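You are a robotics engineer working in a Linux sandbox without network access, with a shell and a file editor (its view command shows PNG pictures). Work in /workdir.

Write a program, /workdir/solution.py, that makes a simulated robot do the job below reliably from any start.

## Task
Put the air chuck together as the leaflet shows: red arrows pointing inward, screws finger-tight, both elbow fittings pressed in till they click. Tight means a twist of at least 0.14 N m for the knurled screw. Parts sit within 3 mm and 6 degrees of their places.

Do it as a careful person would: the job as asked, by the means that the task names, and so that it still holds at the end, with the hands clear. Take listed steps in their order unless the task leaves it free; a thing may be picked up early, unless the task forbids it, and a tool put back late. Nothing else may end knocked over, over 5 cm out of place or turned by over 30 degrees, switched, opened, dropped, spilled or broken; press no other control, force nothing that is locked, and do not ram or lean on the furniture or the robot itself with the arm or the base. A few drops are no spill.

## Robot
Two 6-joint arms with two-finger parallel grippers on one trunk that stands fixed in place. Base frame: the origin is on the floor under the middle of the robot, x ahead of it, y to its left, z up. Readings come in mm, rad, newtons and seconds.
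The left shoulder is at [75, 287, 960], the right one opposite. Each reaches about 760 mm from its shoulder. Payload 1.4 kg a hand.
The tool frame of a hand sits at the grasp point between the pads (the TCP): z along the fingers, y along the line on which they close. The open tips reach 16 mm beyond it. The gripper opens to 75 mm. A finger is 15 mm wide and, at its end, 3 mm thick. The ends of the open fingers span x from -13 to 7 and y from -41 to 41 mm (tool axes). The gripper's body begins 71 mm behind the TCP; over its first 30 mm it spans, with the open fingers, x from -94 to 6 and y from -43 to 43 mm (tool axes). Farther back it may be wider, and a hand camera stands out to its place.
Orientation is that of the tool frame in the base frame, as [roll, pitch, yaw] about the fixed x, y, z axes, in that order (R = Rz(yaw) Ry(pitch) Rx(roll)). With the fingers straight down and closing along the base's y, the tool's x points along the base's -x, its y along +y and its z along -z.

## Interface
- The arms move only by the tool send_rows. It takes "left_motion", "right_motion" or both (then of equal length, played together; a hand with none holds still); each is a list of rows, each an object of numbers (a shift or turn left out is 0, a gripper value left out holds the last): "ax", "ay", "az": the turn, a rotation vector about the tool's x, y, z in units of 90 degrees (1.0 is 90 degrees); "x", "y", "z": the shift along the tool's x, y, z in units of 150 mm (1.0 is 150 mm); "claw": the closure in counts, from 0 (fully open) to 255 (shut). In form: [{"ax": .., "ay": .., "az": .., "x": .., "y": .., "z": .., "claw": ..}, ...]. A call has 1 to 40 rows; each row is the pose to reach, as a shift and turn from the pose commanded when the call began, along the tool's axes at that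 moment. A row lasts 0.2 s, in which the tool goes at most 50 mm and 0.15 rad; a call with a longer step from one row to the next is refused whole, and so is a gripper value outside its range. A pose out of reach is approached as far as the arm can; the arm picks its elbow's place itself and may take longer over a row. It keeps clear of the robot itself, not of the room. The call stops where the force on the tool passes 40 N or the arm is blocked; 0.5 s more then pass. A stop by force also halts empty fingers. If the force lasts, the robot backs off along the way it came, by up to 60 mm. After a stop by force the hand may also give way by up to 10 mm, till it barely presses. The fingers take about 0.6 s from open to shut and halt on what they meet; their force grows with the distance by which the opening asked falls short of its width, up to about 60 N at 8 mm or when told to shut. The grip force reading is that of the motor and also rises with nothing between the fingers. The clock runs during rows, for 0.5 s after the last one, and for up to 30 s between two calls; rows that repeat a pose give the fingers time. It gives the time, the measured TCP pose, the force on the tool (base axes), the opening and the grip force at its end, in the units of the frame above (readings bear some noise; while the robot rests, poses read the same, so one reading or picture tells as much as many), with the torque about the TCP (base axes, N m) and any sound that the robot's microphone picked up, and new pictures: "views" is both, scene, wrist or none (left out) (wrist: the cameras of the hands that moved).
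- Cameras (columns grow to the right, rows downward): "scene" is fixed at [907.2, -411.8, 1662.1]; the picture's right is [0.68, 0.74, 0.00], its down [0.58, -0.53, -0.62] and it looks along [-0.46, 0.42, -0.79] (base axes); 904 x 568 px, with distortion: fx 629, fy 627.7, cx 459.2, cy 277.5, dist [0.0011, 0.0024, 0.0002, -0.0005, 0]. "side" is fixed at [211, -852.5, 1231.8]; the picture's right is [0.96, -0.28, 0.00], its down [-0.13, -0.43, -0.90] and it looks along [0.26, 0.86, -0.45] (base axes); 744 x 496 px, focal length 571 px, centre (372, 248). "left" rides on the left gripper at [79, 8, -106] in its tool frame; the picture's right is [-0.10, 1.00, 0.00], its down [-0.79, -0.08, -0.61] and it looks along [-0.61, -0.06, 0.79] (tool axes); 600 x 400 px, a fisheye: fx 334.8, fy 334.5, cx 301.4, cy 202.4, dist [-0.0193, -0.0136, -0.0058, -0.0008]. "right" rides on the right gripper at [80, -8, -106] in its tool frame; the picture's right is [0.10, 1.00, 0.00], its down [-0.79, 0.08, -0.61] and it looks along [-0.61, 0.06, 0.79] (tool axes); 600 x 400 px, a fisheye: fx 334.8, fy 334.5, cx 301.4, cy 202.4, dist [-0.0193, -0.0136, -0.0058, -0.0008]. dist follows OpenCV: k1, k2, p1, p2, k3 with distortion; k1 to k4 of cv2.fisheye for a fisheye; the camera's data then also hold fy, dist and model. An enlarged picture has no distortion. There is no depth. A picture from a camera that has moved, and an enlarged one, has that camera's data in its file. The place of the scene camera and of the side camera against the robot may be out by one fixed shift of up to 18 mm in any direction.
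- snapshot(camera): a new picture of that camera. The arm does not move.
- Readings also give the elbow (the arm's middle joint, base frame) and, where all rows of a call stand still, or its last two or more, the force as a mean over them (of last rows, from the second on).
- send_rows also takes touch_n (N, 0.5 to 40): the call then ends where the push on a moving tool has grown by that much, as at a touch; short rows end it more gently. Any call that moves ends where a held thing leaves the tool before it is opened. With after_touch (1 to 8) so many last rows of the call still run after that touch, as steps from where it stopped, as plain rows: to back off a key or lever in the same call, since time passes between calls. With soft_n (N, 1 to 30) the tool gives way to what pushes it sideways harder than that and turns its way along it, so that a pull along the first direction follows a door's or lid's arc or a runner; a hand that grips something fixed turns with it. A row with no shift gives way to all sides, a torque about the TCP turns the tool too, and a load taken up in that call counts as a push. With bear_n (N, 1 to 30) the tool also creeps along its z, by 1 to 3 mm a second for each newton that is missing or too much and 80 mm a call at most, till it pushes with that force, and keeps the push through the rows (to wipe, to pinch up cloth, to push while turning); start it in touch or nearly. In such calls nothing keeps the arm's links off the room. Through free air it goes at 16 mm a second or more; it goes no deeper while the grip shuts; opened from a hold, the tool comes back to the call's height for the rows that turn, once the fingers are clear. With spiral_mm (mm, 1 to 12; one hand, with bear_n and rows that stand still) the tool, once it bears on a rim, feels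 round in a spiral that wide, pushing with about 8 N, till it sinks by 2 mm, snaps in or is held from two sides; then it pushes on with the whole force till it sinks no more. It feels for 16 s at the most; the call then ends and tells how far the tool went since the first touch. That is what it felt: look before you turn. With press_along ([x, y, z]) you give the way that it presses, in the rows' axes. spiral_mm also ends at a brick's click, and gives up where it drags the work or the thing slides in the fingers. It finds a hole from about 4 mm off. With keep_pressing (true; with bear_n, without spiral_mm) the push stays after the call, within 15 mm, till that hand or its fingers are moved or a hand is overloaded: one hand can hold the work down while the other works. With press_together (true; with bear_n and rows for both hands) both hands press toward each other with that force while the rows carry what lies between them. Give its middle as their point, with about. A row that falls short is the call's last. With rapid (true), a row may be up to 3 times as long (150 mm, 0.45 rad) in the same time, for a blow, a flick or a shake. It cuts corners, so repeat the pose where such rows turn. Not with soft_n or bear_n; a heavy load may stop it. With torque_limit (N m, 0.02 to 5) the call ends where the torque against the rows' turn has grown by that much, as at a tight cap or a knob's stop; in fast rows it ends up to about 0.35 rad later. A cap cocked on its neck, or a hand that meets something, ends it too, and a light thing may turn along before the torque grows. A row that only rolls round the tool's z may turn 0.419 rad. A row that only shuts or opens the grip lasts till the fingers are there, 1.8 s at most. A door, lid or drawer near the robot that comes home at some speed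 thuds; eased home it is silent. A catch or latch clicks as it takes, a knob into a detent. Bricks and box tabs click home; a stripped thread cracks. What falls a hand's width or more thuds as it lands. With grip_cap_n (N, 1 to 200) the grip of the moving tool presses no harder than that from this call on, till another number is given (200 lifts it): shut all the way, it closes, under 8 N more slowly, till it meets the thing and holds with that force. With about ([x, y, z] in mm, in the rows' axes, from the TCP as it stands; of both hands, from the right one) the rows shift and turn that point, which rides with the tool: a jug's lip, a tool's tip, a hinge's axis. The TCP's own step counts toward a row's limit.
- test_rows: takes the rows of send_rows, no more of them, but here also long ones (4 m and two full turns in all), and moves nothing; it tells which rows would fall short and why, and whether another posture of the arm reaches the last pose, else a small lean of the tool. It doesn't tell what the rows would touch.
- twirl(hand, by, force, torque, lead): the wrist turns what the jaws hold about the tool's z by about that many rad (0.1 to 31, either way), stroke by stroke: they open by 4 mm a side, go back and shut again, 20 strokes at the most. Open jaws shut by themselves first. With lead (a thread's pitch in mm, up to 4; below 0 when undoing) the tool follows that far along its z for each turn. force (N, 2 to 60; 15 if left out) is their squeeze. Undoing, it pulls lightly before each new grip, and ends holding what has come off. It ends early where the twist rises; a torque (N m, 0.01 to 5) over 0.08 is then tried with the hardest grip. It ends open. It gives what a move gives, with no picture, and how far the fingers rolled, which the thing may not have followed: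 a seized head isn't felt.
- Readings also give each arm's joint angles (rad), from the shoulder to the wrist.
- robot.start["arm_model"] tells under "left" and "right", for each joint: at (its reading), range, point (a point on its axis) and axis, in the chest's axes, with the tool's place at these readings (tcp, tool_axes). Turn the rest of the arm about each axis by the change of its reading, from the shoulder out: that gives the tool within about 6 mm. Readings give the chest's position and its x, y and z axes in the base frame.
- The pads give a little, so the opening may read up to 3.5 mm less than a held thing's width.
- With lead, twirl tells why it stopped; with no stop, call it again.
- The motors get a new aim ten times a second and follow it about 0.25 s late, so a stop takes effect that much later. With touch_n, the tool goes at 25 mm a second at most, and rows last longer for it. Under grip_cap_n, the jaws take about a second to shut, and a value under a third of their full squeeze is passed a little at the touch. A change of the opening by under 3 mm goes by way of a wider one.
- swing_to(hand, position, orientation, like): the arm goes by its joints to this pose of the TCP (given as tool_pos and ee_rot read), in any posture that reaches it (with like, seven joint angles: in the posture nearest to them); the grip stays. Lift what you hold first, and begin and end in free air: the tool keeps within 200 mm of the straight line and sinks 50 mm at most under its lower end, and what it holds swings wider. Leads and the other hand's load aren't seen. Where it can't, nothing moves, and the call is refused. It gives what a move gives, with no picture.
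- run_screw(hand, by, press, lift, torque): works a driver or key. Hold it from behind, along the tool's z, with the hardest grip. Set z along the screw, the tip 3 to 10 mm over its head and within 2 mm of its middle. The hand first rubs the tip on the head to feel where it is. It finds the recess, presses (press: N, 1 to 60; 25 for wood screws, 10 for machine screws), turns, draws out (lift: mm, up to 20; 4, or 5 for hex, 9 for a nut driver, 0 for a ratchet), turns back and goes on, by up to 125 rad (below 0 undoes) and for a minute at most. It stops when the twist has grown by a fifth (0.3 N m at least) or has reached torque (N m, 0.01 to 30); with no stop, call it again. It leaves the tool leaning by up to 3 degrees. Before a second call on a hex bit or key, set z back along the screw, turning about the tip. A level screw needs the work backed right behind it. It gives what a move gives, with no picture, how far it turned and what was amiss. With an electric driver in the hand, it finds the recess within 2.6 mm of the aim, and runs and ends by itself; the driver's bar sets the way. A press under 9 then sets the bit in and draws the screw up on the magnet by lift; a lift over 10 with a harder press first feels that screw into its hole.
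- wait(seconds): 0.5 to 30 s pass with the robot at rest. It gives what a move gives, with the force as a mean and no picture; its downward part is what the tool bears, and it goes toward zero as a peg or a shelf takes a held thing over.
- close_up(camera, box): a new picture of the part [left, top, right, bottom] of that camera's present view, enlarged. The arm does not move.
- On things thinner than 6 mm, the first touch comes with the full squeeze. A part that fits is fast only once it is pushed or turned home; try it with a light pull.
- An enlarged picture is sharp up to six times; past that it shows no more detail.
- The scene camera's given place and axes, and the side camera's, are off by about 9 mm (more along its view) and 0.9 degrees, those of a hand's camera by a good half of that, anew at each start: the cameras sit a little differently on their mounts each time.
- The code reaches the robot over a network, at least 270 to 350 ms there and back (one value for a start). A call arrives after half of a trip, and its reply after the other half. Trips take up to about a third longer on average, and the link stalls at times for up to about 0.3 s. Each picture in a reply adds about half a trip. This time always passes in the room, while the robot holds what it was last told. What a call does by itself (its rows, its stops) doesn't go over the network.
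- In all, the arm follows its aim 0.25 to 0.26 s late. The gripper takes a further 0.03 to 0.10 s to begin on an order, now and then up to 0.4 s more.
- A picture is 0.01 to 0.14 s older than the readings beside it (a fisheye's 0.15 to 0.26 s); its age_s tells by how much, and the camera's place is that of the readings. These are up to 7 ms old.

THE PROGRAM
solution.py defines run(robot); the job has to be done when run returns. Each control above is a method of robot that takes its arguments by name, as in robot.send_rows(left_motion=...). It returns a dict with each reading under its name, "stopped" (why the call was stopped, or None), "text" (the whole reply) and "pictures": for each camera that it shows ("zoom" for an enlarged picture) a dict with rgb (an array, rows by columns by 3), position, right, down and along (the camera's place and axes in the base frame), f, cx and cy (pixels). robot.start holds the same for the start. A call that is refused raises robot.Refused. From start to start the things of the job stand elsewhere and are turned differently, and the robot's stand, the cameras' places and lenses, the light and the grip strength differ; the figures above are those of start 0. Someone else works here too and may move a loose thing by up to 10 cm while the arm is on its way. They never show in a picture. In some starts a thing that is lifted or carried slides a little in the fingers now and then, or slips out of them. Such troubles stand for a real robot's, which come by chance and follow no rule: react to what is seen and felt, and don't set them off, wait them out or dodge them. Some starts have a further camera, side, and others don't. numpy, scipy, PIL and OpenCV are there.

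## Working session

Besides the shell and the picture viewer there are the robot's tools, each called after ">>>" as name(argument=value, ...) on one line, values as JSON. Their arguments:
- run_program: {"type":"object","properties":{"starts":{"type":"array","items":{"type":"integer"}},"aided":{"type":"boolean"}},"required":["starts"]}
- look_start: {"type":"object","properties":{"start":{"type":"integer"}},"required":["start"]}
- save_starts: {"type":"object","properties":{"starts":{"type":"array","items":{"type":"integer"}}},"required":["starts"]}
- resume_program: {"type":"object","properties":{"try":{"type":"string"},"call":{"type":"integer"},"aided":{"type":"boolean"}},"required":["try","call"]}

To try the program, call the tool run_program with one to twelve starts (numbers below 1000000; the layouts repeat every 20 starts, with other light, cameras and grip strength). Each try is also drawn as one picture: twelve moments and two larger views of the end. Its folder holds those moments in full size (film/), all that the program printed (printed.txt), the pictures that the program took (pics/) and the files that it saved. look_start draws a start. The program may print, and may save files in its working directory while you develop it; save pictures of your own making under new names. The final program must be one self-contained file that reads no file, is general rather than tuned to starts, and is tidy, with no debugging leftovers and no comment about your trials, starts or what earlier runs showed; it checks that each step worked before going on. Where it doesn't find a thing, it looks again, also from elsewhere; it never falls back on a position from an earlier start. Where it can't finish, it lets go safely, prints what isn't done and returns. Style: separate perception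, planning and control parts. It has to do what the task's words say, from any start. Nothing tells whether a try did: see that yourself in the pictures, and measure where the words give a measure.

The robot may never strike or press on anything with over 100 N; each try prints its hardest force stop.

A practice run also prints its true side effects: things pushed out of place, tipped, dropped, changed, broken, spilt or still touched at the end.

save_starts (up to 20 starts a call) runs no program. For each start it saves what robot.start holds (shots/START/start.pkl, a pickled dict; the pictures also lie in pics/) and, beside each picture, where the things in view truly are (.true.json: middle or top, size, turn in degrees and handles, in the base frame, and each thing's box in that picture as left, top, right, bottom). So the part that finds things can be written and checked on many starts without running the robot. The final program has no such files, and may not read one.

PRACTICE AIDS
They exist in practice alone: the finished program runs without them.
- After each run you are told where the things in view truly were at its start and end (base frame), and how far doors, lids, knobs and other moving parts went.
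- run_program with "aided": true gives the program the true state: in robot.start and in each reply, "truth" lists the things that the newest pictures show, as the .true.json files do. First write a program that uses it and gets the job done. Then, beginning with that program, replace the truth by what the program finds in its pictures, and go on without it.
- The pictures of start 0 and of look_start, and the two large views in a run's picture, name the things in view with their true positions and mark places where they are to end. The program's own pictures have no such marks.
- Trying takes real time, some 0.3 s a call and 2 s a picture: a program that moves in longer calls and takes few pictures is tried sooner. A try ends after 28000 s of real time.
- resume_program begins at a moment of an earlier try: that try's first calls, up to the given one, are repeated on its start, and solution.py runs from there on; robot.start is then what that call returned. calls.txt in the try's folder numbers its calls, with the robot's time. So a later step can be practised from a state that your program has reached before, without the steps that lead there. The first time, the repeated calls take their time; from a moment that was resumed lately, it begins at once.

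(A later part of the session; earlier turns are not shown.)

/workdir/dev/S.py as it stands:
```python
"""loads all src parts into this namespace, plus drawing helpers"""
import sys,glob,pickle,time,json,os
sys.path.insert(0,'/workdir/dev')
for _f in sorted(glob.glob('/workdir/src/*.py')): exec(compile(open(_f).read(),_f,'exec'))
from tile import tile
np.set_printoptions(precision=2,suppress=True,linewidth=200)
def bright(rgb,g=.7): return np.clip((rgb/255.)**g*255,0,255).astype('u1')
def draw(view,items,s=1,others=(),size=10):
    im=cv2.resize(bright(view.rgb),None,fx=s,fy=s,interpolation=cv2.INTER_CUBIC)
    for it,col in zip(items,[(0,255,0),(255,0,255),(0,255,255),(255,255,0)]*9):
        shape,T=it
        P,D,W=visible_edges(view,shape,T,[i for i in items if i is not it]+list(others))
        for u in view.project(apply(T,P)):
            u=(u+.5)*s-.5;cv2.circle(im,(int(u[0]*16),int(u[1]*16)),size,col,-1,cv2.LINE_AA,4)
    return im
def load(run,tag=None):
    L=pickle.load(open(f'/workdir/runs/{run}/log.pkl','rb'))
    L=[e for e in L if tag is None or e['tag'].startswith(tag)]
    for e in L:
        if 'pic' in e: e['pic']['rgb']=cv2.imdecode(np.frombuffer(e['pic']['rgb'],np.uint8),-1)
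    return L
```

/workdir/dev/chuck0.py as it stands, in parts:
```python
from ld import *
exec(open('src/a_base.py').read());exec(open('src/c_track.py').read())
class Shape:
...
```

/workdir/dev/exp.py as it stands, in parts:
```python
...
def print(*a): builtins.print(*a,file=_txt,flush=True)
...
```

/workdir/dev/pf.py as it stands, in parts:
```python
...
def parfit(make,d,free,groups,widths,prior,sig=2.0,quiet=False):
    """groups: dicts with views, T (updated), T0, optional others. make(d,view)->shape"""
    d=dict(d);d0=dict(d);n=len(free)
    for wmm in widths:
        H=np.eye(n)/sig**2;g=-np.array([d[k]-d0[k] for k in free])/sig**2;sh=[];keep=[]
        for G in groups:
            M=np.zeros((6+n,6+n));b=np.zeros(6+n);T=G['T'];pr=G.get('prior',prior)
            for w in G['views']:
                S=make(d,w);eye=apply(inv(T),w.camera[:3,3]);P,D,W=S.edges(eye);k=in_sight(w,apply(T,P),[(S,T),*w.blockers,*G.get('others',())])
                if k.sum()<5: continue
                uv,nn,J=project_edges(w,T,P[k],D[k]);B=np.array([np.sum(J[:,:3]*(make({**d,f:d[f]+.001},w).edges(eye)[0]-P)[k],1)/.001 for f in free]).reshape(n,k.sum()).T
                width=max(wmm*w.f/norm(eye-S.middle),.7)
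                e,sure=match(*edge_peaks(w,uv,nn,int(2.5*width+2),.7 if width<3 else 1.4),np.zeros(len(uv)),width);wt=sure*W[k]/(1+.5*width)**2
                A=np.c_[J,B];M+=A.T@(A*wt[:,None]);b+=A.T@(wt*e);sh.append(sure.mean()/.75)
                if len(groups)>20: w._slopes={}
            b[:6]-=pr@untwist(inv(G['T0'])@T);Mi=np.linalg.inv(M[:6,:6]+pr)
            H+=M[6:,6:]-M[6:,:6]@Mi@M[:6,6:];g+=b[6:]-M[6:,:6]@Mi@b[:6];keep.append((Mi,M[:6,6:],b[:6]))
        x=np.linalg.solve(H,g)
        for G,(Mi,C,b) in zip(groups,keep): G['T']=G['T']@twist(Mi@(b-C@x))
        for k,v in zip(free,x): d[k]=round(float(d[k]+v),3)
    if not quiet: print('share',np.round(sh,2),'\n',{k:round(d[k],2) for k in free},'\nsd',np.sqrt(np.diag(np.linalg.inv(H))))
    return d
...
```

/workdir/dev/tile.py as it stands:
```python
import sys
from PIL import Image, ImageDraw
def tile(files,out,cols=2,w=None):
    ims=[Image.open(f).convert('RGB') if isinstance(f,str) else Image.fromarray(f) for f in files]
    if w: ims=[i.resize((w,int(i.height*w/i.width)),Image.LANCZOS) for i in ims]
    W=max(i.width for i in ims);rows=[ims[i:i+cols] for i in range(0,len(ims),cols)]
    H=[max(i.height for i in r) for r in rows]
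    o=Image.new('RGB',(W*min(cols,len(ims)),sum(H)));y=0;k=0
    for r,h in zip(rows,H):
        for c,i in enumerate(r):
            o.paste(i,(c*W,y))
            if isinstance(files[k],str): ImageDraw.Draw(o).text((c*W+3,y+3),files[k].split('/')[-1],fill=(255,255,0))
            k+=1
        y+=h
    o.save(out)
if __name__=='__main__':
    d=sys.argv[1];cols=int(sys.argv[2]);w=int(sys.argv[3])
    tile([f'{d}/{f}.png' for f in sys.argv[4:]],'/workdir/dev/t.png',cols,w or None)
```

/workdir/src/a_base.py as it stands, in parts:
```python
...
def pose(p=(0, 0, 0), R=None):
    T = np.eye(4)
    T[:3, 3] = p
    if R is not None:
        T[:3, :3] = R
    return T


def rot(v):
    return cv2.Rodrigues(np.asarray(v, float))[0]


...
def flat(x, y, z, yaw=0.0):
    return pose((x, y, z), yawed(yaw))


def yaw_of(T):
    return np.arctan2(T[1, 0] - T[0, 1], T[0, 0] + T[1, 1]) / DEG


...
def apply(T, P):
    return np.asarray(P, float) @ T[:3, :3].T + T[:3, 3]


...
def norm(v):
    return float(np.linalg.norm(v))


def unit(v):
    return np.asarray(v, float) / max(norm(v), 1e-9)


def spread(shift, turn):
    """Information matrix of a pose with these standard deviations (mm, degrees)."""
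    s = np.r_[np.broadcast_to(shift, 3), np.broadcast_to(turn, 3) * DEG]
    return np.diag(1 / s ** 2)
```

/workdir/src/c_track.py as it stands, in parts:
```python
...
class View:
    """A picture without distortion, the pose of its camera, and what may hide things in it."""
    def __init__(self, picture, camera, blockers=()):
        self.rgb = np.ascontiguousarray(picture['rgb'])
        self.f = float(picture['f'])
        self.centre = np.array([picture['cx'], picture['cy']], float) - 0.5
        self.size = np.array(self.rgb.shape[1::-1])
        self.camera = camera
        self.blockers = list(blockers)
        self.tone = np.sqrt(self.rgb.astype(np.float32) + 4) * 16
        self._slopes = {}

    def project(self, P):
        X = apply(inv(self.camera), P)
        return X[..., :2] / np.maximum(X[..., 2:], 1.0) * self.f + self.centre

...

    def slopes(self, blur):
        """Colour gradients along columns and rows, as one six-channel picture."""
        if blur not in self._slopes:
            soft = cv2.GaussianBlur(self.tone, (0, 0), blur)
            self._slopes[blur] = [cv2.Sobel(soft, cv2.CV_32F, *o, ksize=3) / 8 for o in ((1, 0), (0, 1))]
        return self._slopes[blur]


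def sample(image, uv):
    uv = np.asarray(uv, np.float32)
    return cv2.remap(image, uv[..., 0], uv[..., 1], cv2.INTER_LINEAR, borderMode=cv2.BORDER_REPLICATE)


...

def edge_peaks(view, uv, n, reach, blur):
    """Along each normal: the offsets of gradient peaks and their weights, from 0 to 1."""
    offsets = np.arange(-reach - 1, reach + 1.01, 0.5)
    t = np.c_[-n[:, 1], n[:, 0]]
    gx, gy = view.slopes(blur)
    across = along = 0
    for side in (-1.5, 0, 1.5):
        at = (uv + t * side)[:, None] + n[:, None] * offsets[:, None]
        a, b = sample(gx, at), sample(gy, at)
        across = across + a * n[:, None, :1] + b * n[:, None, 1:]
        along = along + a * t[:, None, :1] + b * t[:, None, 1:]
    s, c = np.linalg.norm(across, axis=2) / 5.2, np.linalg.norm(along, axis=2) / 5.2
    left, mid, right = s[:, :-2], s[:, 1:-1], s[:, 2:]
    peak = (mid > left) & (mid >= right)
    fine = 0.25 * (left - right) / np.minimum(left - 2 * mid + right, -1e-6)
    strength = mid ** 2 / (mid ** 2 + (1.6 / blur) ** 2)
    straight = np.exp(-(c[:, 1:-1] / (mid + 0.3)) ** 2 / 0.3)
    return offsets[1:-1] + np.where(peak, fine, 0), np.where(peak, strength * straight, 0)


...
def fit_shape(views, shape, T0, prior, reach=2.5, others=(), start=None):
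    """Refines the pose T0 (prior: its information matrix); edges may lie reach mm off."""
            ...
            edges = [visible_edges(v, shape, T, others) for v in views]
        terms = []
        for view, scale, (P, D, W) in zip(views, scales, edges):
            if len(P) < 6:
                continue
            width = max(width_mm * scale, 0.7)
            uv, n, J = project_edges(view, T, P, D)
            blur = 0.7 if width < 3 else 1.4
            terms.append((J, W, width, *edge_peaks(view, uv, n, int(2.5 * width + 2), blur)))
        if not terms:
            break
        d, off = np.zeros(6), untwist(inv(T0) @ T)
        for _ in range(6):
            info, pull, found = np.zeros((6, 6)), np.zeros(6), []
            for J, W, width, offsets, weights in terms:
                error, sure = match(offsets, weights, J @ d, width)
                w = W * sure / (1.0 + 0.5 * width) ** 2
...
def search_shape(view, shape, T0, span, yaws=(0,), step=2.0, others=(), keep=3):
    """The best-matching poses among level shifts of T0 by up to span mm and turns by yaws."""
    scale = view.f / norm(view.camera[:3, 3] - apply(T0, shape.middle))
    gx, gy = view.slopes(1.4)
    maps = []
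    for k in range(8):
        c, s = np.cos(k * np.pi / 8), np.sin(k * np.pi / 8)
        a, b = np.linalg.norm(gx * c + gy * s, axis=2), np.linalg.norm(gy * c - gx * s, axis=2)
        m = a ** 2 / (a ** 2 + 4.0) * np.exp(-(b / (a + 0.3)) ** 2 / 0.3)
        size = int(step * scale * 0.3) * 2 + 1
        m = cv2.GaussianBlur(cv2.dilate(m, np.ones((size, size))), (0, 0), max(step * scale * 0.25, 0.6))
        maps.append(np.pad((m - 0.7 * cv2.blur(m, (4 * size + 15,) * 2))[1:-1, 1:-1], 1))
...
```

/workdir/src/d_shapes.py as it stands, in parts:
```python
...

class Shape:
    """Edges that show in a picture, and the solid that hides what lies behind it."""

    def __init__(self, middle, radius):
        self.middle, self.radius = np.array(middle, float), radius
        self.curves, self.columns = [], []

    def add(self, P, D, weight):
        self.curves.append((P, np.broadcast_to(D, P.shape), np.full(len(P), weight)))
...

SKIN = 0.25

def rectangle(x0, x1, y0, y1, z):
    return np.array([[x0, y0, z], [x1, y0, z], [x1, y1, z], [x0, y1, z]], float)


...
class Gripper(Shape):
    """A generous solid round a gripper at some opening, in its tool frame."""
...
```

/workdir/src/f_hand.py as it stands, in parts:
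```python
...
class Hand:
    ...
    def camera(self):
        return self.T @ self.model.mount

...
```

View /workdir/dev/t.png

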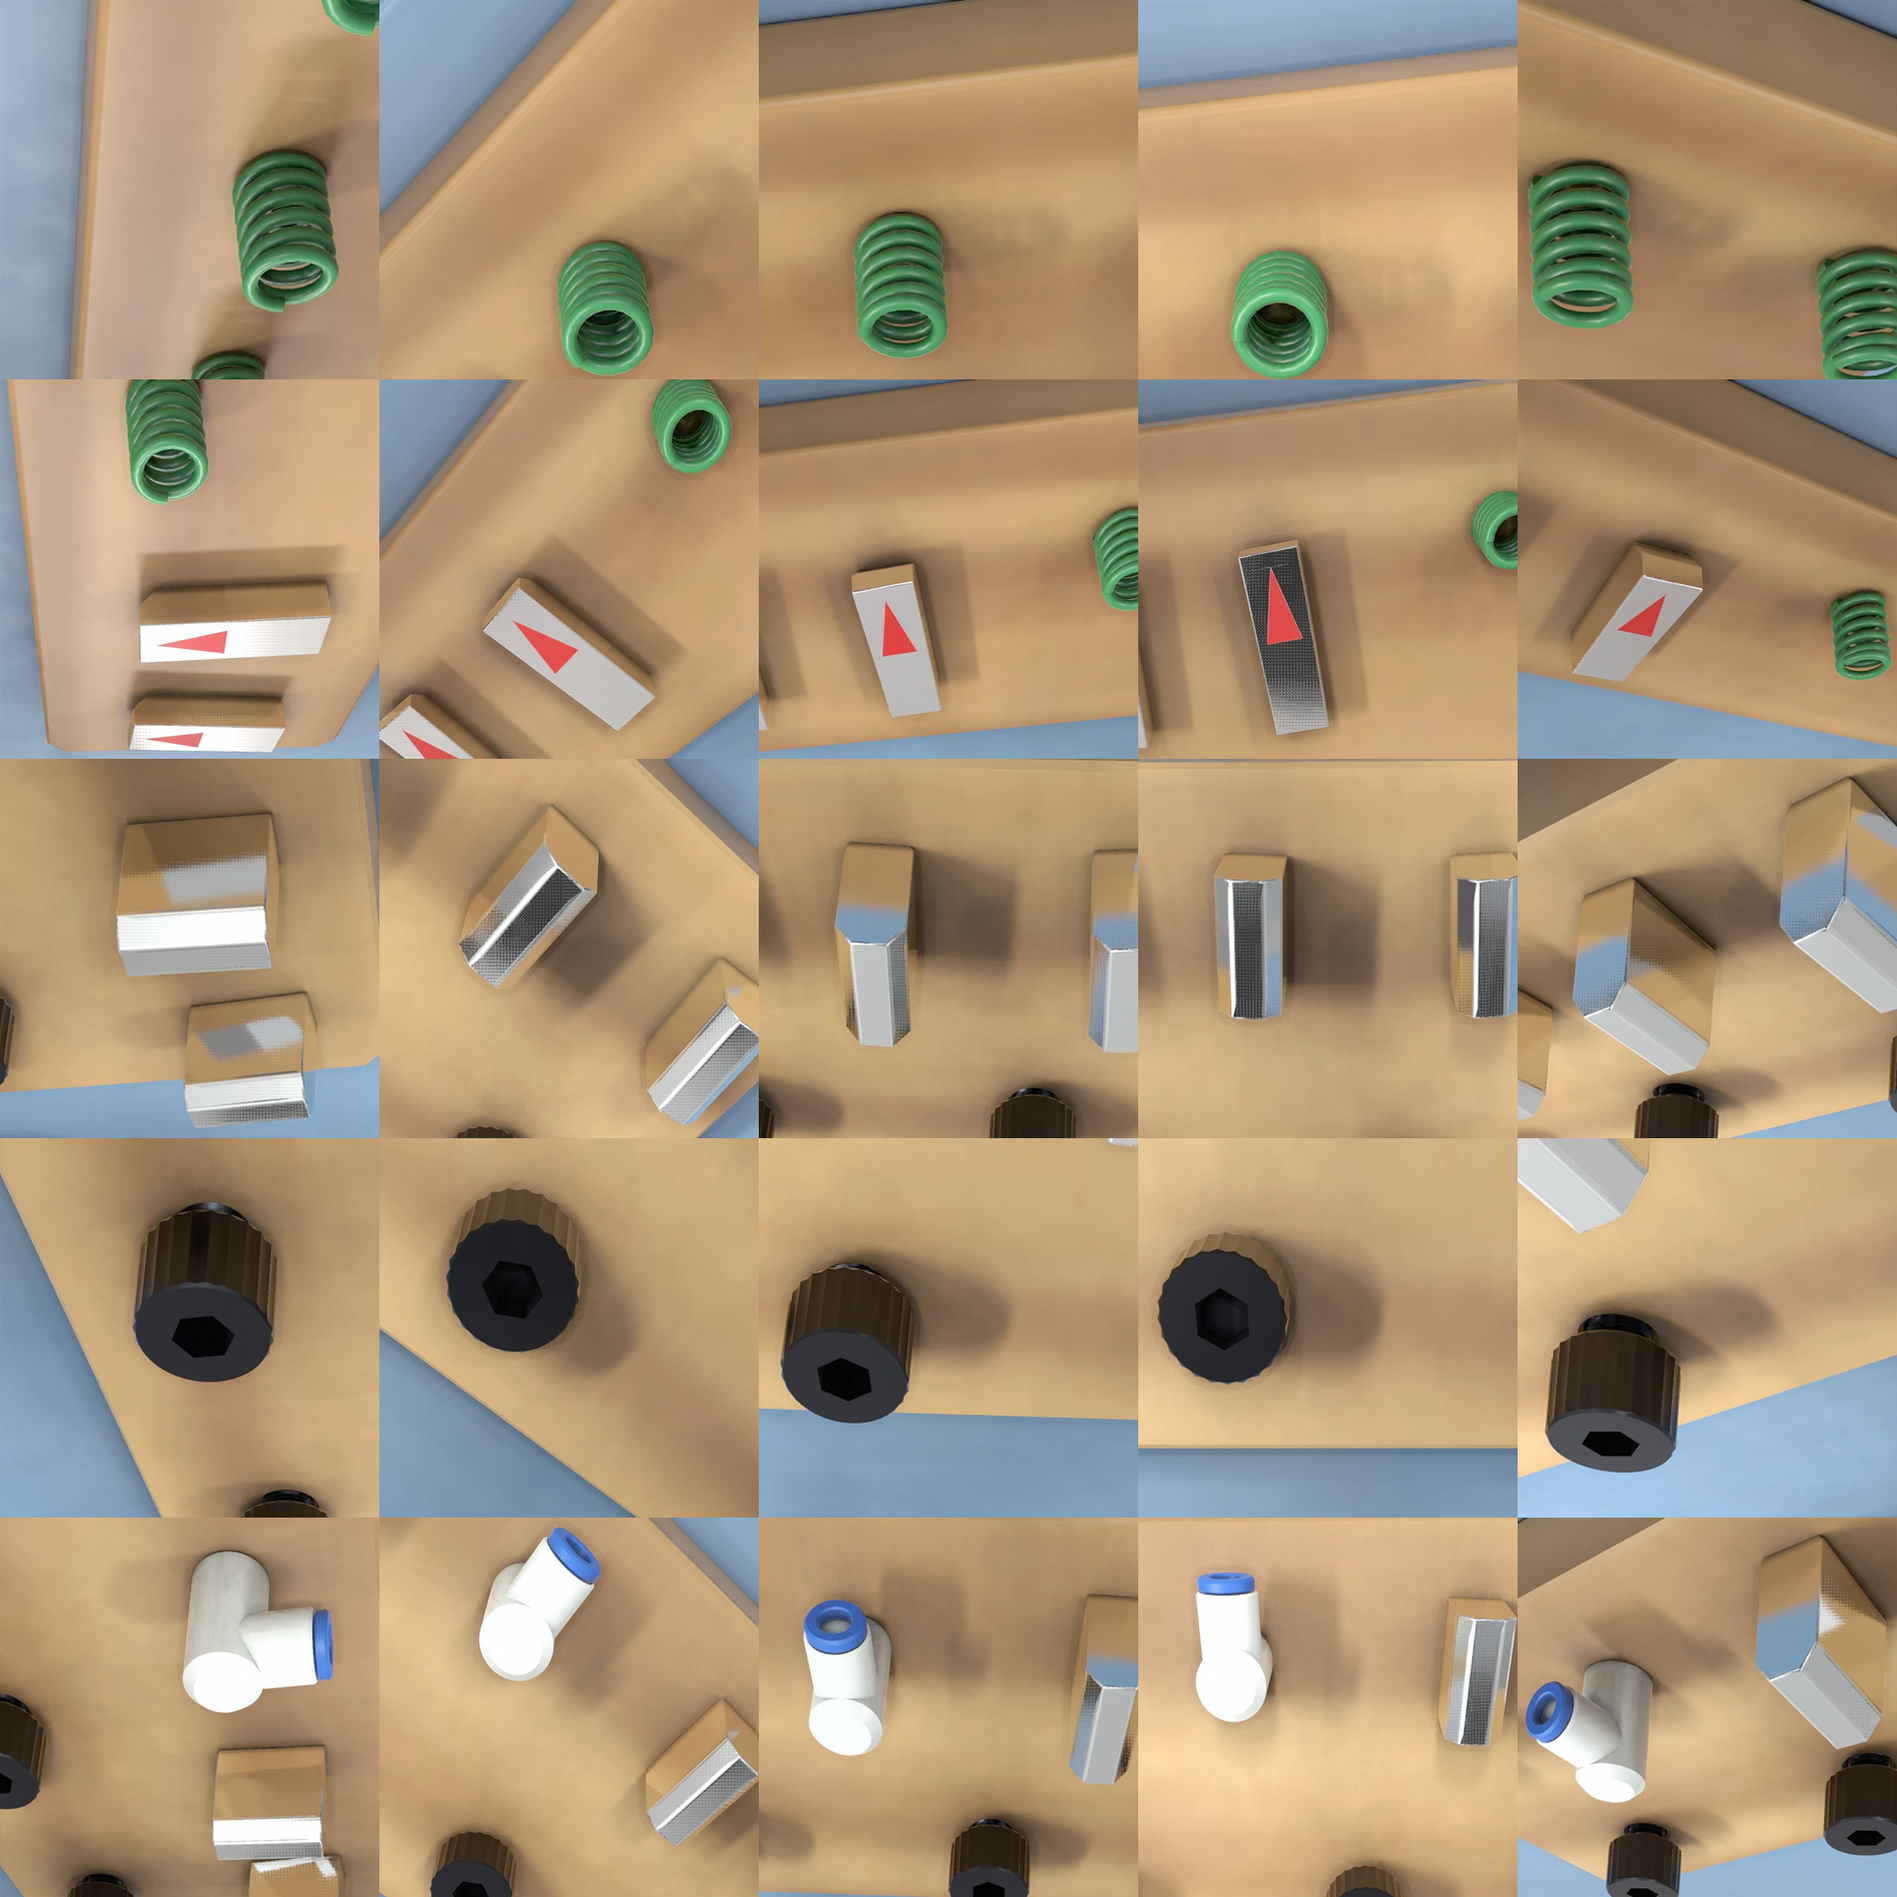

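```bash
cd /workdir; python - <<'E'
import re
s=open('src/d_shapes.py').read()
a=s.index('class Shape:');b=s.index('SKIN = 0.25')
s=s[:a]+'''def shades(rgb):
    return np.sqrt(rgb + 4) * 16


def greenness(rgb):
    r, g, b = np.moveaxis(rgb, -1, 0)
    return np.clip((g - np.maximum(r, b)) / (g + 12) * 500, 0, 90)[..., None]


def redness(rgb):
    r, g, b = np.moveaxis(rgb, -1, 0)
    return np.clip(((r - 1.6 * g) / (r + 12) + np.minimum(b - 0.8 * g, 0) / (r + 12) * 2) * 300, 0, 90)[..., None]


class Shape:
    """Edges that show in a picture, and the solid that hides what lies behind it."""

    cue = staticmethod(shades)

    def __init__(self, middle, radius):
        self.middle, self.radius = np.array(middle, float), radius
        self.curves = []

    def add(self, P, D, weight=1.0, thick=0.0):
        """Points and directions of an edge; with thick, of the core of a round rod, whose two flanks show."""
        self.curves.append((P, np.broadcast_to(D, P.shape), np.full(len(P), weight), thick))

    def circle(self, r, z, at=(0, 0), n=16, keep=None, T=np.eye(4), **options):
        a = (np.arange(n) + 0.5) * 2 * np.pi / n
        P = np.c_[at[0] + r * np.cos(a), at[1] + r * np.sin(a), np.full(n, z)]
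        kept = slice(None) if keep is None else keep(P[:, 0], P[:, 1])
        self.add(apply(T, P[kept]), np.c_[-np.sin(a), np.cos(a), np.zeros(n)][kept] @ T[:3, :3].T, **options)

    def line(self, a, b, n=6, weight=1.0, thick=0.0):
        a, b = np.array(a, float), np.array(b, float)
        self.add(np.linspace(a, b, n + 2)[1:-1], unit(b - a), weight, thick)

    def outline(self, corners, gap=2.0, weight=1.0):
        corners = np.array(corners, float)
        for a, b in zip(corners, np.roll(corners, -1, axis=0)):
            self.line(a, b, max(int(norm(b - a) / gap), 1), weight)

    def column(self, r, low, high, at=(0, 0), n=4):
        self.line((*at, low), (*at, high), n, thick=r)

    def inside(self, x, y, z):
        return np.zeros(np.shape(x), bool)

    def edges(self, eye):
        edges = []
        for P, D, W, thick in self.curves:
            if not thick:
                edges.append((P, D, W))
                continue
            way = eye - P
            way -= D * np.sum(way * D, 1, keepdims=True)
            far = np.maximum(np.linalg.norm(way, axis=1, keepdims=True), thick)
            toward, aside = way * (thick / far) ** 2, np.cross(D, way) * thick / far * np.sqrt(1 - (thick / far) ** 2)
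            edges += [(P + toward + aside, D, W), (P + toward - aside, D, W)]
        return [np.concatenate(e) for e in zip(*edges)]


'''+s[b:]
open('src/d_shapes.py','w').write(s)
s=open('src/c_track.py').read()
s=s.replace("        self.tone = np.sqrt(self.rgb.astype(np.float32) + 4) * 16\n","")
a=s.index('    def slopes(');b=s.index('def sample(')
s=s[:a]+'''    def slopes(self, cue, blur):
        """Gradients of a colour cue along columns and along rows."""
        if (cue, blur) not in self._slopes:
            soft = cv2.GaussianBlur(cue(self.rgb.astype(np.float32)), (0, 0), blur)
            self._slopes[cue, blur] = [np.atleast_3d(cv2.Sobel(soft, cv2.CV_32F, *o) / 8) for o in ((1, 0), (0, 1))]
        return self._slopes[cue, blur]


'''+s[b:]
s=s.replace("return cv2.remap(image, uv[..., 0], uv[..., 1], cv2.INTER_LINEAR, borderMode=cv2.BORDER_REPLICATE)","return np.atleast_3d(cv2.remap(image, uv[..., 0], uv[..., 1], cv2.INTER_LINEAR, borderMode=cv2.BORDER_REPLICATE))")
s=s.replace("def edge_peaks(view, uv, n, reach, blur):","def edge_peaks(view, cue, uv, n, reach, blur):").replace("view.slopes(blur)","view.slopes(cue, blur)").replace("edge_peaks(view, uv, n, int(","edge_peaks(view, shape.cue, uv, n, int(").replace("view.slopes(1.4)","view.slopes(shape.cue, 1.4)")
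open('src/c_track.py','w').write(s)
s=open('dev/pf.py').read().replace("edge_peaks(w,uv","edge_peaks(w,S.cue,uv");open('dev/pf.py','w').write(s)
E
cat > dev/shp.py <<'E'
from pf import *
class Gen(Shape): pass
def spring(d,v=None):
    S=Gen((0,0,10),14);S.cue=greenness;w=d['w']
    S.column(d['r'],2,18,n=12)
    S.circle(d['R'],d['z0'],n=28,thick=w);S.circle(d['R'],d['z1'],n=28,thick=w)
    S.inside=lambda x,y,z:(np.hypot(x,y)<7.6)&(z>1)&(z<19)
    return S
def slide(d,v=None):
    S=Gen((0,0,6),30);L,W,H,b,c=d['L'],d['W'],d['H'],d['b'],d['c']
    S.outline(rectangle(-L+c,L-c,-W+c,W-c,H));S.outline(rectangle(-L+b,L,-W,W,d['z0']))
    S.outline([(d['ax0'],0,d['az']),(d['ax1'],d['aw'],d['az']),(d['ax1'],-d['aw'],d['az'])],1.2)
    for y in(W,-W):
        S.line((L,y,0),(L,y,H),5);S.line((-L,y,d['bz']),(-L,y,H),4);S.line((-L+b,y,0),(-L,y,d['bz']),3)
    S.line((-L,-W,d['bz']),(-L,W,d['bz']),7)
    S.inside=lambda x,y,z:(np.abs(x)<25.4)&(np.abs(y)<7.4)&(z>.5)&(z<11.5)&(x+z>-21)
    return S
def block(d,v=None):
    S=Gen((0,0,11),19);L,W,H,h,w=d['L'],d['W'],d['H'],d['h'],d['w']
    S.outline(rectangle(-L,L,-W,W,d['z0']),1.5);S.outline(rectangle(-L+d['c'],L-d['c'],-w,w,H),1.5)
    for y in(1,-1):
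        S.line((-L,y*W,h),(L,y*W,h),14)
        for x in(L,-L): S.line((x,y*W,1),(x,y*W,h),10);S.line((x,y*W,h),(x,y*(w+.2),H-.2),3)
    S.inside=lambda x,y,z:(np.abs(x)<11.4)&(np.abs(y)<5.4)&(z>.7)&(z<H-.5)&(np.abs(y)<W-.6-(z-h)*(W-w)/(H-h))
    return S
def screw(d,v=None):
    S=Gen((0,0,0),18);H=d['H']
    S.circle(d['rt'],H,n=40);S.circle(d['rb'],d['z0'],n=40);S.column(d['r'],1,H-1,n=10);S.column(d['rs'],-4,0,n=3)
    S.inside=lambda x,y,z:(np.hypot(x,y)<9.3)&(z>.6)&(z<H-.4)
    return S
def elbow(d,v=None):
    S=Gen((-4,0,10),24);H=d['H'];r=d['r'];zc=d['zc']
    S.circle(r,d['z0'],n=24);S.column(r,1,H-2,n=14);S.circle(r,H-d['c'],n=24);S.circle(d['rt'],H,n=20)
    A=pose((0,0,zc),rot([0,-np.pi/2,0]))
    S.line((-7,0,zc),(-d['l1'],0,zc),7,thick=d['r1']);S.circle(d['r1'],d['l1'],n=20,T=A)
    S.circle(d['r2'],d['l2'],n=20,T=A);S.circle(d['r3'],d['l3'],n=14,T=A);S.circle(d['r2'],d['l4'],n=20,T=A)
    S.inside=lambda x,y,z:((np.hypot(x,y)<r-.4)&(z>.4)&(z<H-.3)&(np.hypot(x,y)<d['rt']-.4+(H-z)*(r-d['rt'])/d['c']))|((x<0)&(np.hypot(y,z-zc)<np.where(-x<d['l1']-.3,d['r1'],d['r2'])-.4)&(-x<d['l3']-.4))
    return S
def piston(d,v=None):
    S=Gen((0,0,8),52);R,t,H,r,ri=d['R'],d['t'],d['H'],d['r'],d['ri'];c=d['c']
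    S.circle(R,t-c,n=90);S.circle(R-c,t,n=90);S.circle(R,d['z0'],n=90)
    S.circle(r,t,n=44);S.circle(r,H-c,n=44);S.circle(r-c,H,n=44);S.circle(ri+c,H,n=28);S.circle(ri,H-c,n=28);S.column(r,t,H-1)
    def ins(x,y,z):
        q=np.hypot(x,y);return (q>ri+.3+np.maximum(z-H+c,0))&(z>.3)&(((q<R-.3-np.maximum(z-t+c,0))&(z<t-.25))|((q<r-.3-np.maximum(z-H+c,0))&(z<H-.25)))
    S.inside=ins;return S
def ring(d,v=None):
    S=Gen((0,0,3),78);S.cue=redness
    for r in(d['R'],d['r']):
        for z in(d['z0'],d['H']): S.circle(r,z,n=120)
    S.inside=lambda x,y,z:(np.hypot(x,y)<d['R']-.2)&(np.hypot(x,y)>d['r']+.2)&(z>.2)&(z<5.8)
    return S
def cover(d,v=None):
    S=Gen((0,0,5),77);H=10;c=d['c'];R=d['R']
    S.circle(R,H-c,n=110);S.circle(R-c,H,n=110);S.circle(R,d['z0'],n=110)
    S.circle(d['r'],H-d['cr'],n=40);S.circle(d['r']+d['cr'],H,n=40);S.circle(d['r'],d['z1'],n=40)
    for x in(1,-1):
        for y in(1,-1): S.circle(d['rs']+d['cs'],H,(x*d['s'],y*d['s']));S.circle(d['rs'],H-d['cs'],(x*d['s'],y*d['s']))
        S.circle(d['rd']+d['cd'],H,(x*d['d'],0),12);S.circle(d['rd'],H-d['cd'],(x*d['d'],0),12)
    for k in range(4):
        T=flat(0,0,0,90*k)
        for e,z in((d['cp'],H),(0,H-d['cp']),(0,d['zp'])): S.outline(apply(T,rectangle(d['p']-d['pl']-e,d['p']+d['pl']+e,-d['pw']-e,d['pw']+e,z)),2.5)
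    def ins(x,y,z):
        q=np.hypot(x,y);a=np.maximum(np.abs(x),np.abs(y));b=np.minimum(np.abs(x),np.abs(y));ch=lambda c:np.maximum(z-H+c,0)+.25
        return (z>.25)&(z<H-.25)&(q<R-ch(c))&(q>d['r']+ch(d['cr']))&(np.hypot(a-d['s'],b-d['s'])>d['rs']+ch(d['cs']))&(np.hypot(np.abs(x)-64,y)>d['rd']+ch(d['cd']))&~((np.abs(a-d['p'])<d['pl']+ch(d['cp']))&(b<d['pw']+ch(d['cp']))&(z>d['zp']-.25))
    S.inside=ins;return S
D=dict(spring=dict(r=7.8,R=6.8,w=1.2,z0=1.2,z1=18.8),slide=dict(L=26,W=8,H=12,b=4,bz=4,c=.3,z0=.2,ax0=-22,ax1=-2,aw=4.5,az=12.1),
 block=dict(L=12,W=6,H=23,h=18.5,w=3,c=.3,z0=.3),screw=dict(H=14,rt=9.6,rb=9.8,r=9.9,z0=.3,rs=4.8),
 elbow=dict(H=27,r=7,z0=.3,c=2,rt=5,zc=19,l1=17,r1=6,r2=5.6,l2=20,r3=3,l3=20.4,l4=17.5),piston=dict(R=49.5,t=6,H=17,r=20,ri=11,c=.8,z0=.8),
 ring=dict(R=76.5,r=71.7,H=6,z0=0),cover=dict(R=75,c=.8,z0=.8,r=21.2,cr=.8,z1=.5,rs=5.5,cs=.8,s=42.43,rd=3.4,cd=.8,d=64,p=42,pl=12.25,pw=6.25,cp=.8,zp=4))
Z=dict(spring=758,slide=758,block=758,screw=762,elbow=758,piston=740,ring=754,cover=754)
RUNS=('011_start3','011_start5','011_start6')
def groups(name,runs=RUNS):
    out=[]
    for r in runs:
        for e in load(r,name):
            v=View(e['pic'],e['cam'],[(Gripper(e['w']),e['T'])]);S=globals()[name](D[name])
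            yaws=range(-24,25,3) if name in('slide','block','elbow','cover') else (0,)
            T0=flat(*e['c'][:2],Z[name]);big=name in('piston','ring','cover')
            f=max([fit_shape(v,S,T,spread([8,8,3],[.4,.4,6]),3 if big else 2) for T in search_shape(v,S,T0,20,yaws,2 if big else 1,keep=5)],key=lambda f:f.share)
            out.append(dict(views=[v],T=f.T,T0=f.T,share=f.share,c=e['c'],run=r))
    return out
def show(name,G,d,n=10,cols=5,size=380,pad=1.15):
    S=globals()[name](d);ims=[]
    for g in G[:n]:
        v=g['views'][0];im=draw(v,[(S,g['T'])],2,size=14);u=v.project(apply(g['T'],S.middle))*2;r=int(S.radius*pad*2*v.f/norm(v.camera[:3,3]-g['T'][:3,3]))
        ims.append(cv2.resize(cv2.getRectSubPix(im,(2*r,2*r),tuple(map(float,u))),(size,size),interpolation=cv2.INTER_AREA))
    return ims
if __name__=='__main__':
    ims=[]
    for name in sys.argv[1:]:
        G=groups(name,RUNS[:1])[:5];print(name,[(round(g['share'],2),(g['T'][:3,3]-np.r_[g['c'][:2],Z[name]]).round(1).tolist()) for g in G])
        ims+=show(name,G,D[name],5)
    tile(ims,'/workdir/dev/t.png',5)
E
cd dev; time python shp.py spring slide block screw elbow
```

```text
spring [(0.62, [18.8, -14.4, -8.2]), (0.63, [22.4, -11.4, -9.6]), (0.49, [24.8, -8.3, -8.7]), (0.59, [20.5, -9.4, -8.4]), (0.48, [26.9, -5.3, -7.6])]
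slide [(0.8, [13.8, -11.4, -4.2]), (0.7, [12.3, -10.3, 1.4]), (0.81, [13.1, -12.6, -2.2]), (0.81, [11.4, -12.1, -2.5]), (0.83, [16.8, -12.5, -3.5])]
block [(0.89, [-2.1, -14.4, -3.5]), (0.8, [-1.7, -13.5, -2.0]), (0.85, [-2.9, -14.7, -1.9]), (0.89, [-2.8, -15.8, -2.4]), (0.91, [-1.7, -13.8, -1.8])]
screw [(0.81, [-3.6, -16.9, -3.8]), (0.76, [-4.0, -16.4, -1.4]), (0.88, [-2.8, -17.3, -3.9]), (0.82, [-5.2, -17.2, -0.9]), (0.82, [2.4, -20.8, -6.1])]
elbow [(0.44, [-7.5, 26.9, -6.0]), (0.46, [-4.3, -20.3, -9.5]), (0.67, [-6.6, -21.8, -5.1]), (0.52, [-4.5, -22.2, -13.5]), (0.62, [-6.2, -20.6, -4.5])]
real	0m30.829s
user	0m30.044s
sys	0m1.136s
```

View /workdir/dev/t.png

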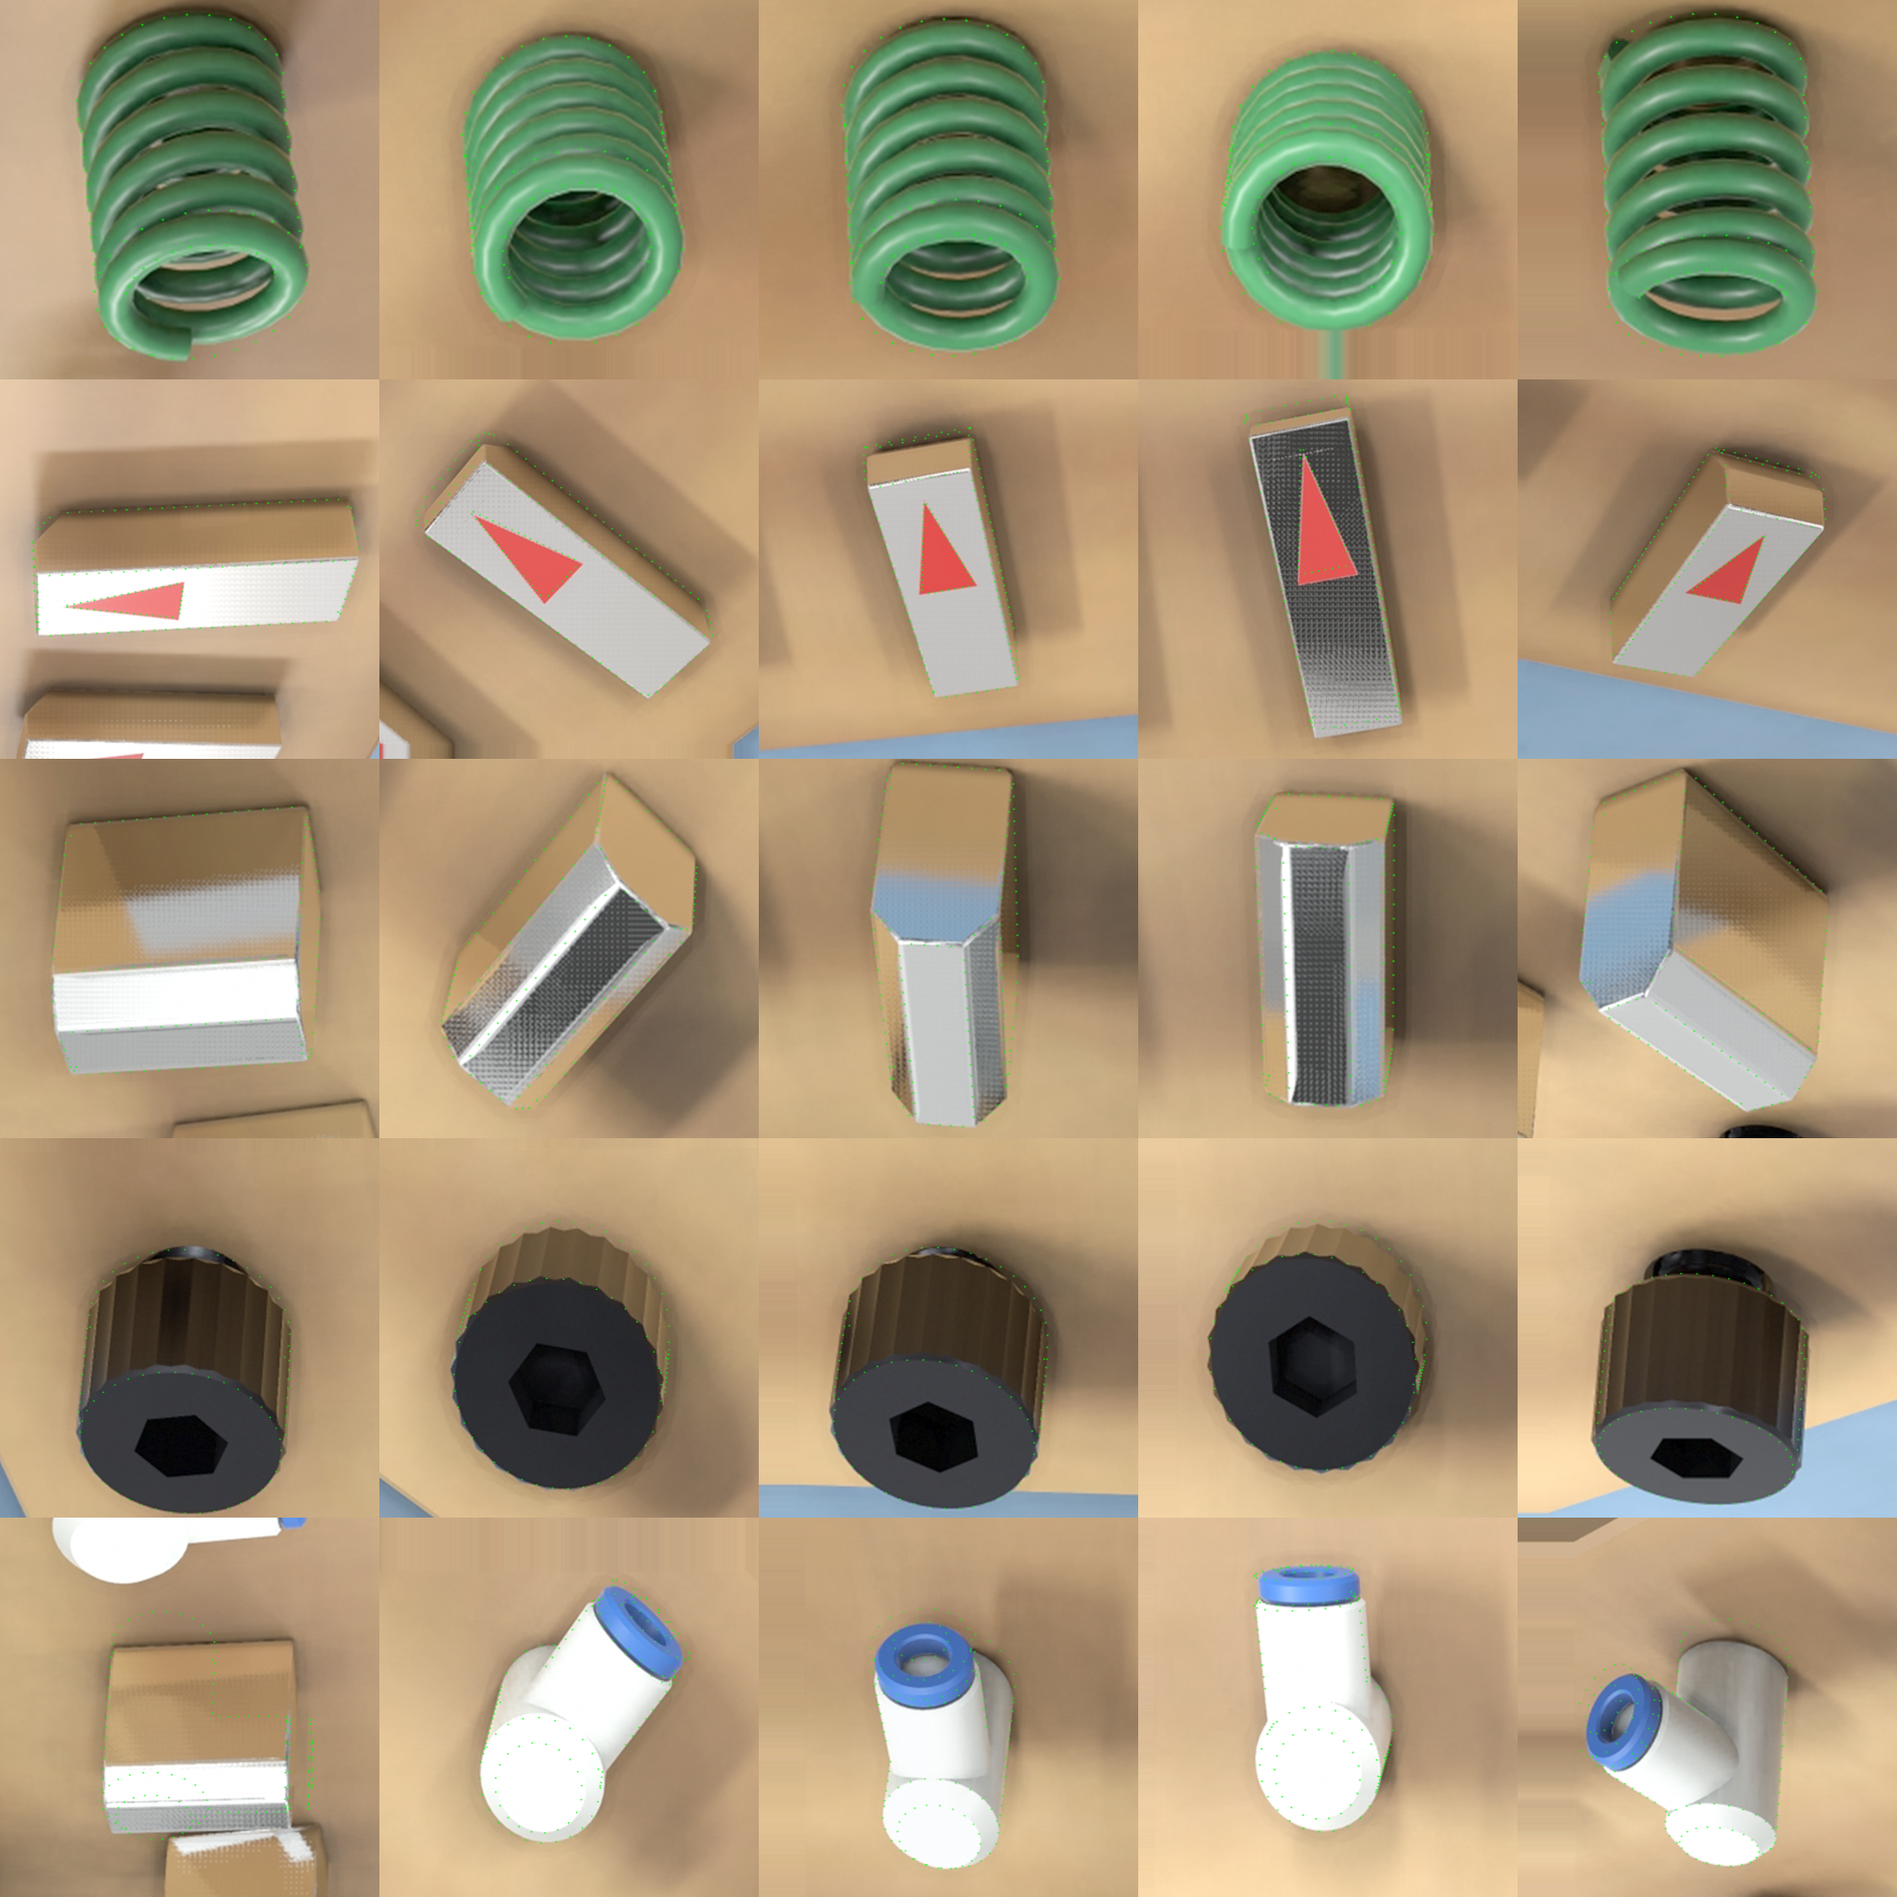

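```bash
cd /workdir/dev; python - <<'E'
s=open('shp.py').read()
s=s.replace("    S.inside=lambda x,y,z:(np.hypot(x,y)<7.6)&(z>1)&(z<19)\n","""    S.inside=lambda x,y,z:(np.hypot(x,y)<6.5)&(z>2)&(z<18)
    def edges(eye):
        P,Dd,W=Shape.edges(S,eye);r=np.hypot(P[:,0],P[:,1]);k=(Dd[:,2]>.5)|((r>d['R'])&((P[:,2]>d['z1'])|(P[:,2]<d['z0'])))
        P=P.copy();P[~k]=(0,0,10);return P,Dd,W
    S.edges=edges
""")
s=s.replace("elbow=dict(H=27,r=7,z0=.3,c=2,rt=5,zc=19,l1=17,r1=6,r2=5.6,l2=20,r3=3,l3=20.4,l4=17.5)","elbow=dict(H=28,r=6.5,z0=.3,c=1.8,rt=4.7,zc=19,l1=16,r1=5.8,r2=5.3,l2=18.5,r3=2.9,l3=19,l4=16.5)")
s=s.replace("im=draw(v,[(S,g['T'])],2,size=14)","im=draw(v,[(S,g['T'])],2,size=22,cols=[(255,0,255)])")
open('shp.py','w').write(s)
s=open('S.py').read().replace("size=10):","size=10,cols=[(0,255,0),(255,0,255),(0,255,255),(255,255,0)]):").replace("zip(items,[(0,255,0),(255,0,255),(0,255,255),(255,255,0)]*9)","zip(items,cols*9)");open('S.py','w').write(s)
E
cat > dimfit.py <<'E'
from shp import *
FIX=dict(spring=['w'],slide=['L'],block=[],screw=['z0','rs'],elbow=['z0'],piston=['R'],ring=['z0'],cover=['R'])
def tie(G,name):
    S=globals()[name](D[name])
    for key in {(g['run'],tuple(g['c'])) for g in G}:
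        gs=[g for g in G if (g['run'],tuple(g['c']))==key];A=np.zeros((3,3));b=np.zeros(3)
        for g in gs:
            m=apply(g['T'],S.middle);u=unit(m-g['views'][0].camera[:3,3]);M=np.eye(3)-np.outer(u,u)*.999;A+=M;b+=M@m
        m=np.linalg.solve(A,b);yaw=np.median([yaw_of(g['T']) for g in gs]);T=flat(*m,yaw)@pose(-S.middle)
        for g in gs: g['T0']=T
        res=[]
        for g in gs:
            p=apply(g['T'],S.middle);u=unit(p-g['views'][0].camera[:3,3]);res.append(round(float(norm(np.cross(p-m,u))),1))
        last=(key[0],(T[:3,3]-np.r_[key[1][:2],Z[name]]).round(1),round(yaw,1),res)
        yield last
ims=[]
for name in sys.argv[1:]:
    G=groups(name);ms=np.median([g['share'] for g in G]);G=[g for g in G if g['share']>.75*ms and norm(g['T'][:2,3]-g['c'][:2])<28 and not(name=='elbow' and g['T'][1,3]-g['c'][1]>15)]
    free=[k for k in D[name] if k not in FIX[name]]
    for it in range(3):
        o=list(tie(G,name));D[name]=parfit(globals()[name],D[name],free,G,[(1,.7,.5,.35),(.5,.35,.25,.15),(.25,.15,.1,.1)][it],spread(1,[.5,.5,1]),quiet=it<2)
    print(name,*o,sep='\n');ims+=show(name,G[2::3],D[name],5,size=300)
tile(ims,'/workdir/dev/t.png',5)
E
time python dimfit.py spring slide block screw elbow
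```

```text
share [0.7  0.92 0.7  0.97 0.62 0.71 0.87 0.75 0.97 0.66 0.71 0.91 0.72 0.93 0.65] 
 {'r': 7.55, 'R': 6.45, 'z0': 2.48, 'z1': 18.88} 
sd [0.02 0.02 0.39 0.37]
spring
('011_start5', array([-16.5,   7.6,  -4. ]), np.float64(-0.0), [0.2, 0.8, 0.6, 0.2, 0.4])
('011_start6', array([ 2.8,  2.1, -6.4]), np.float64(0.0), [0.7, 0.5, 0.8, 0.7, 0.5])
('011_start3', array([18.5, -8.8, -3.4]), np.float64(-0.1), [1.5, 0.6, 0.9, 0.3, 1.1])Traceback (most recent call last):
  File "/workdir/dev/dimfit.py", line 21, in <module>
    o=list(tie(G,name));D[name]=parfit(globals()[name],D[name],free,G,[(1,.7,.5,.35),(.5,.35,.25,.15),(.25,.15,.1,.1)][it],spread(1,[.5,.5,1]),quiet=it<2)
                                ~~~~~~^^^^^^^^^^^^^^^^^^^^^^^^^^^^^^^^^^^^^^^^^^^^^^^^^^^^^^^^^^^^^^^^^^^^^^^^^^^^^^^^^^^^^^^^^^^^^^^^^^^^^^^^^^^^^^^^^^^^
  File "/workdir/dev/pf.py", line 12, in parfit
    uv,nn,J=project_edges(w,T,P[k],D[k]);B=np.array([np.sum(J[:,:3]*(make({**d,f:d[f]+.001},w).edges(eye)[0]-P)[k],1)/.001 for f in free]).reshape(n,k.sum()).T
                                                                     ~~~~~~~~~~~~~~~~~~~~~~~~~~~~~~~~~~~~~~~^~
ValueError: operands could not be broadcast together with shapes (198,3) (200,3) 

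real	0m29.971s
user	0m28.716s
sys	0m1.448s
```

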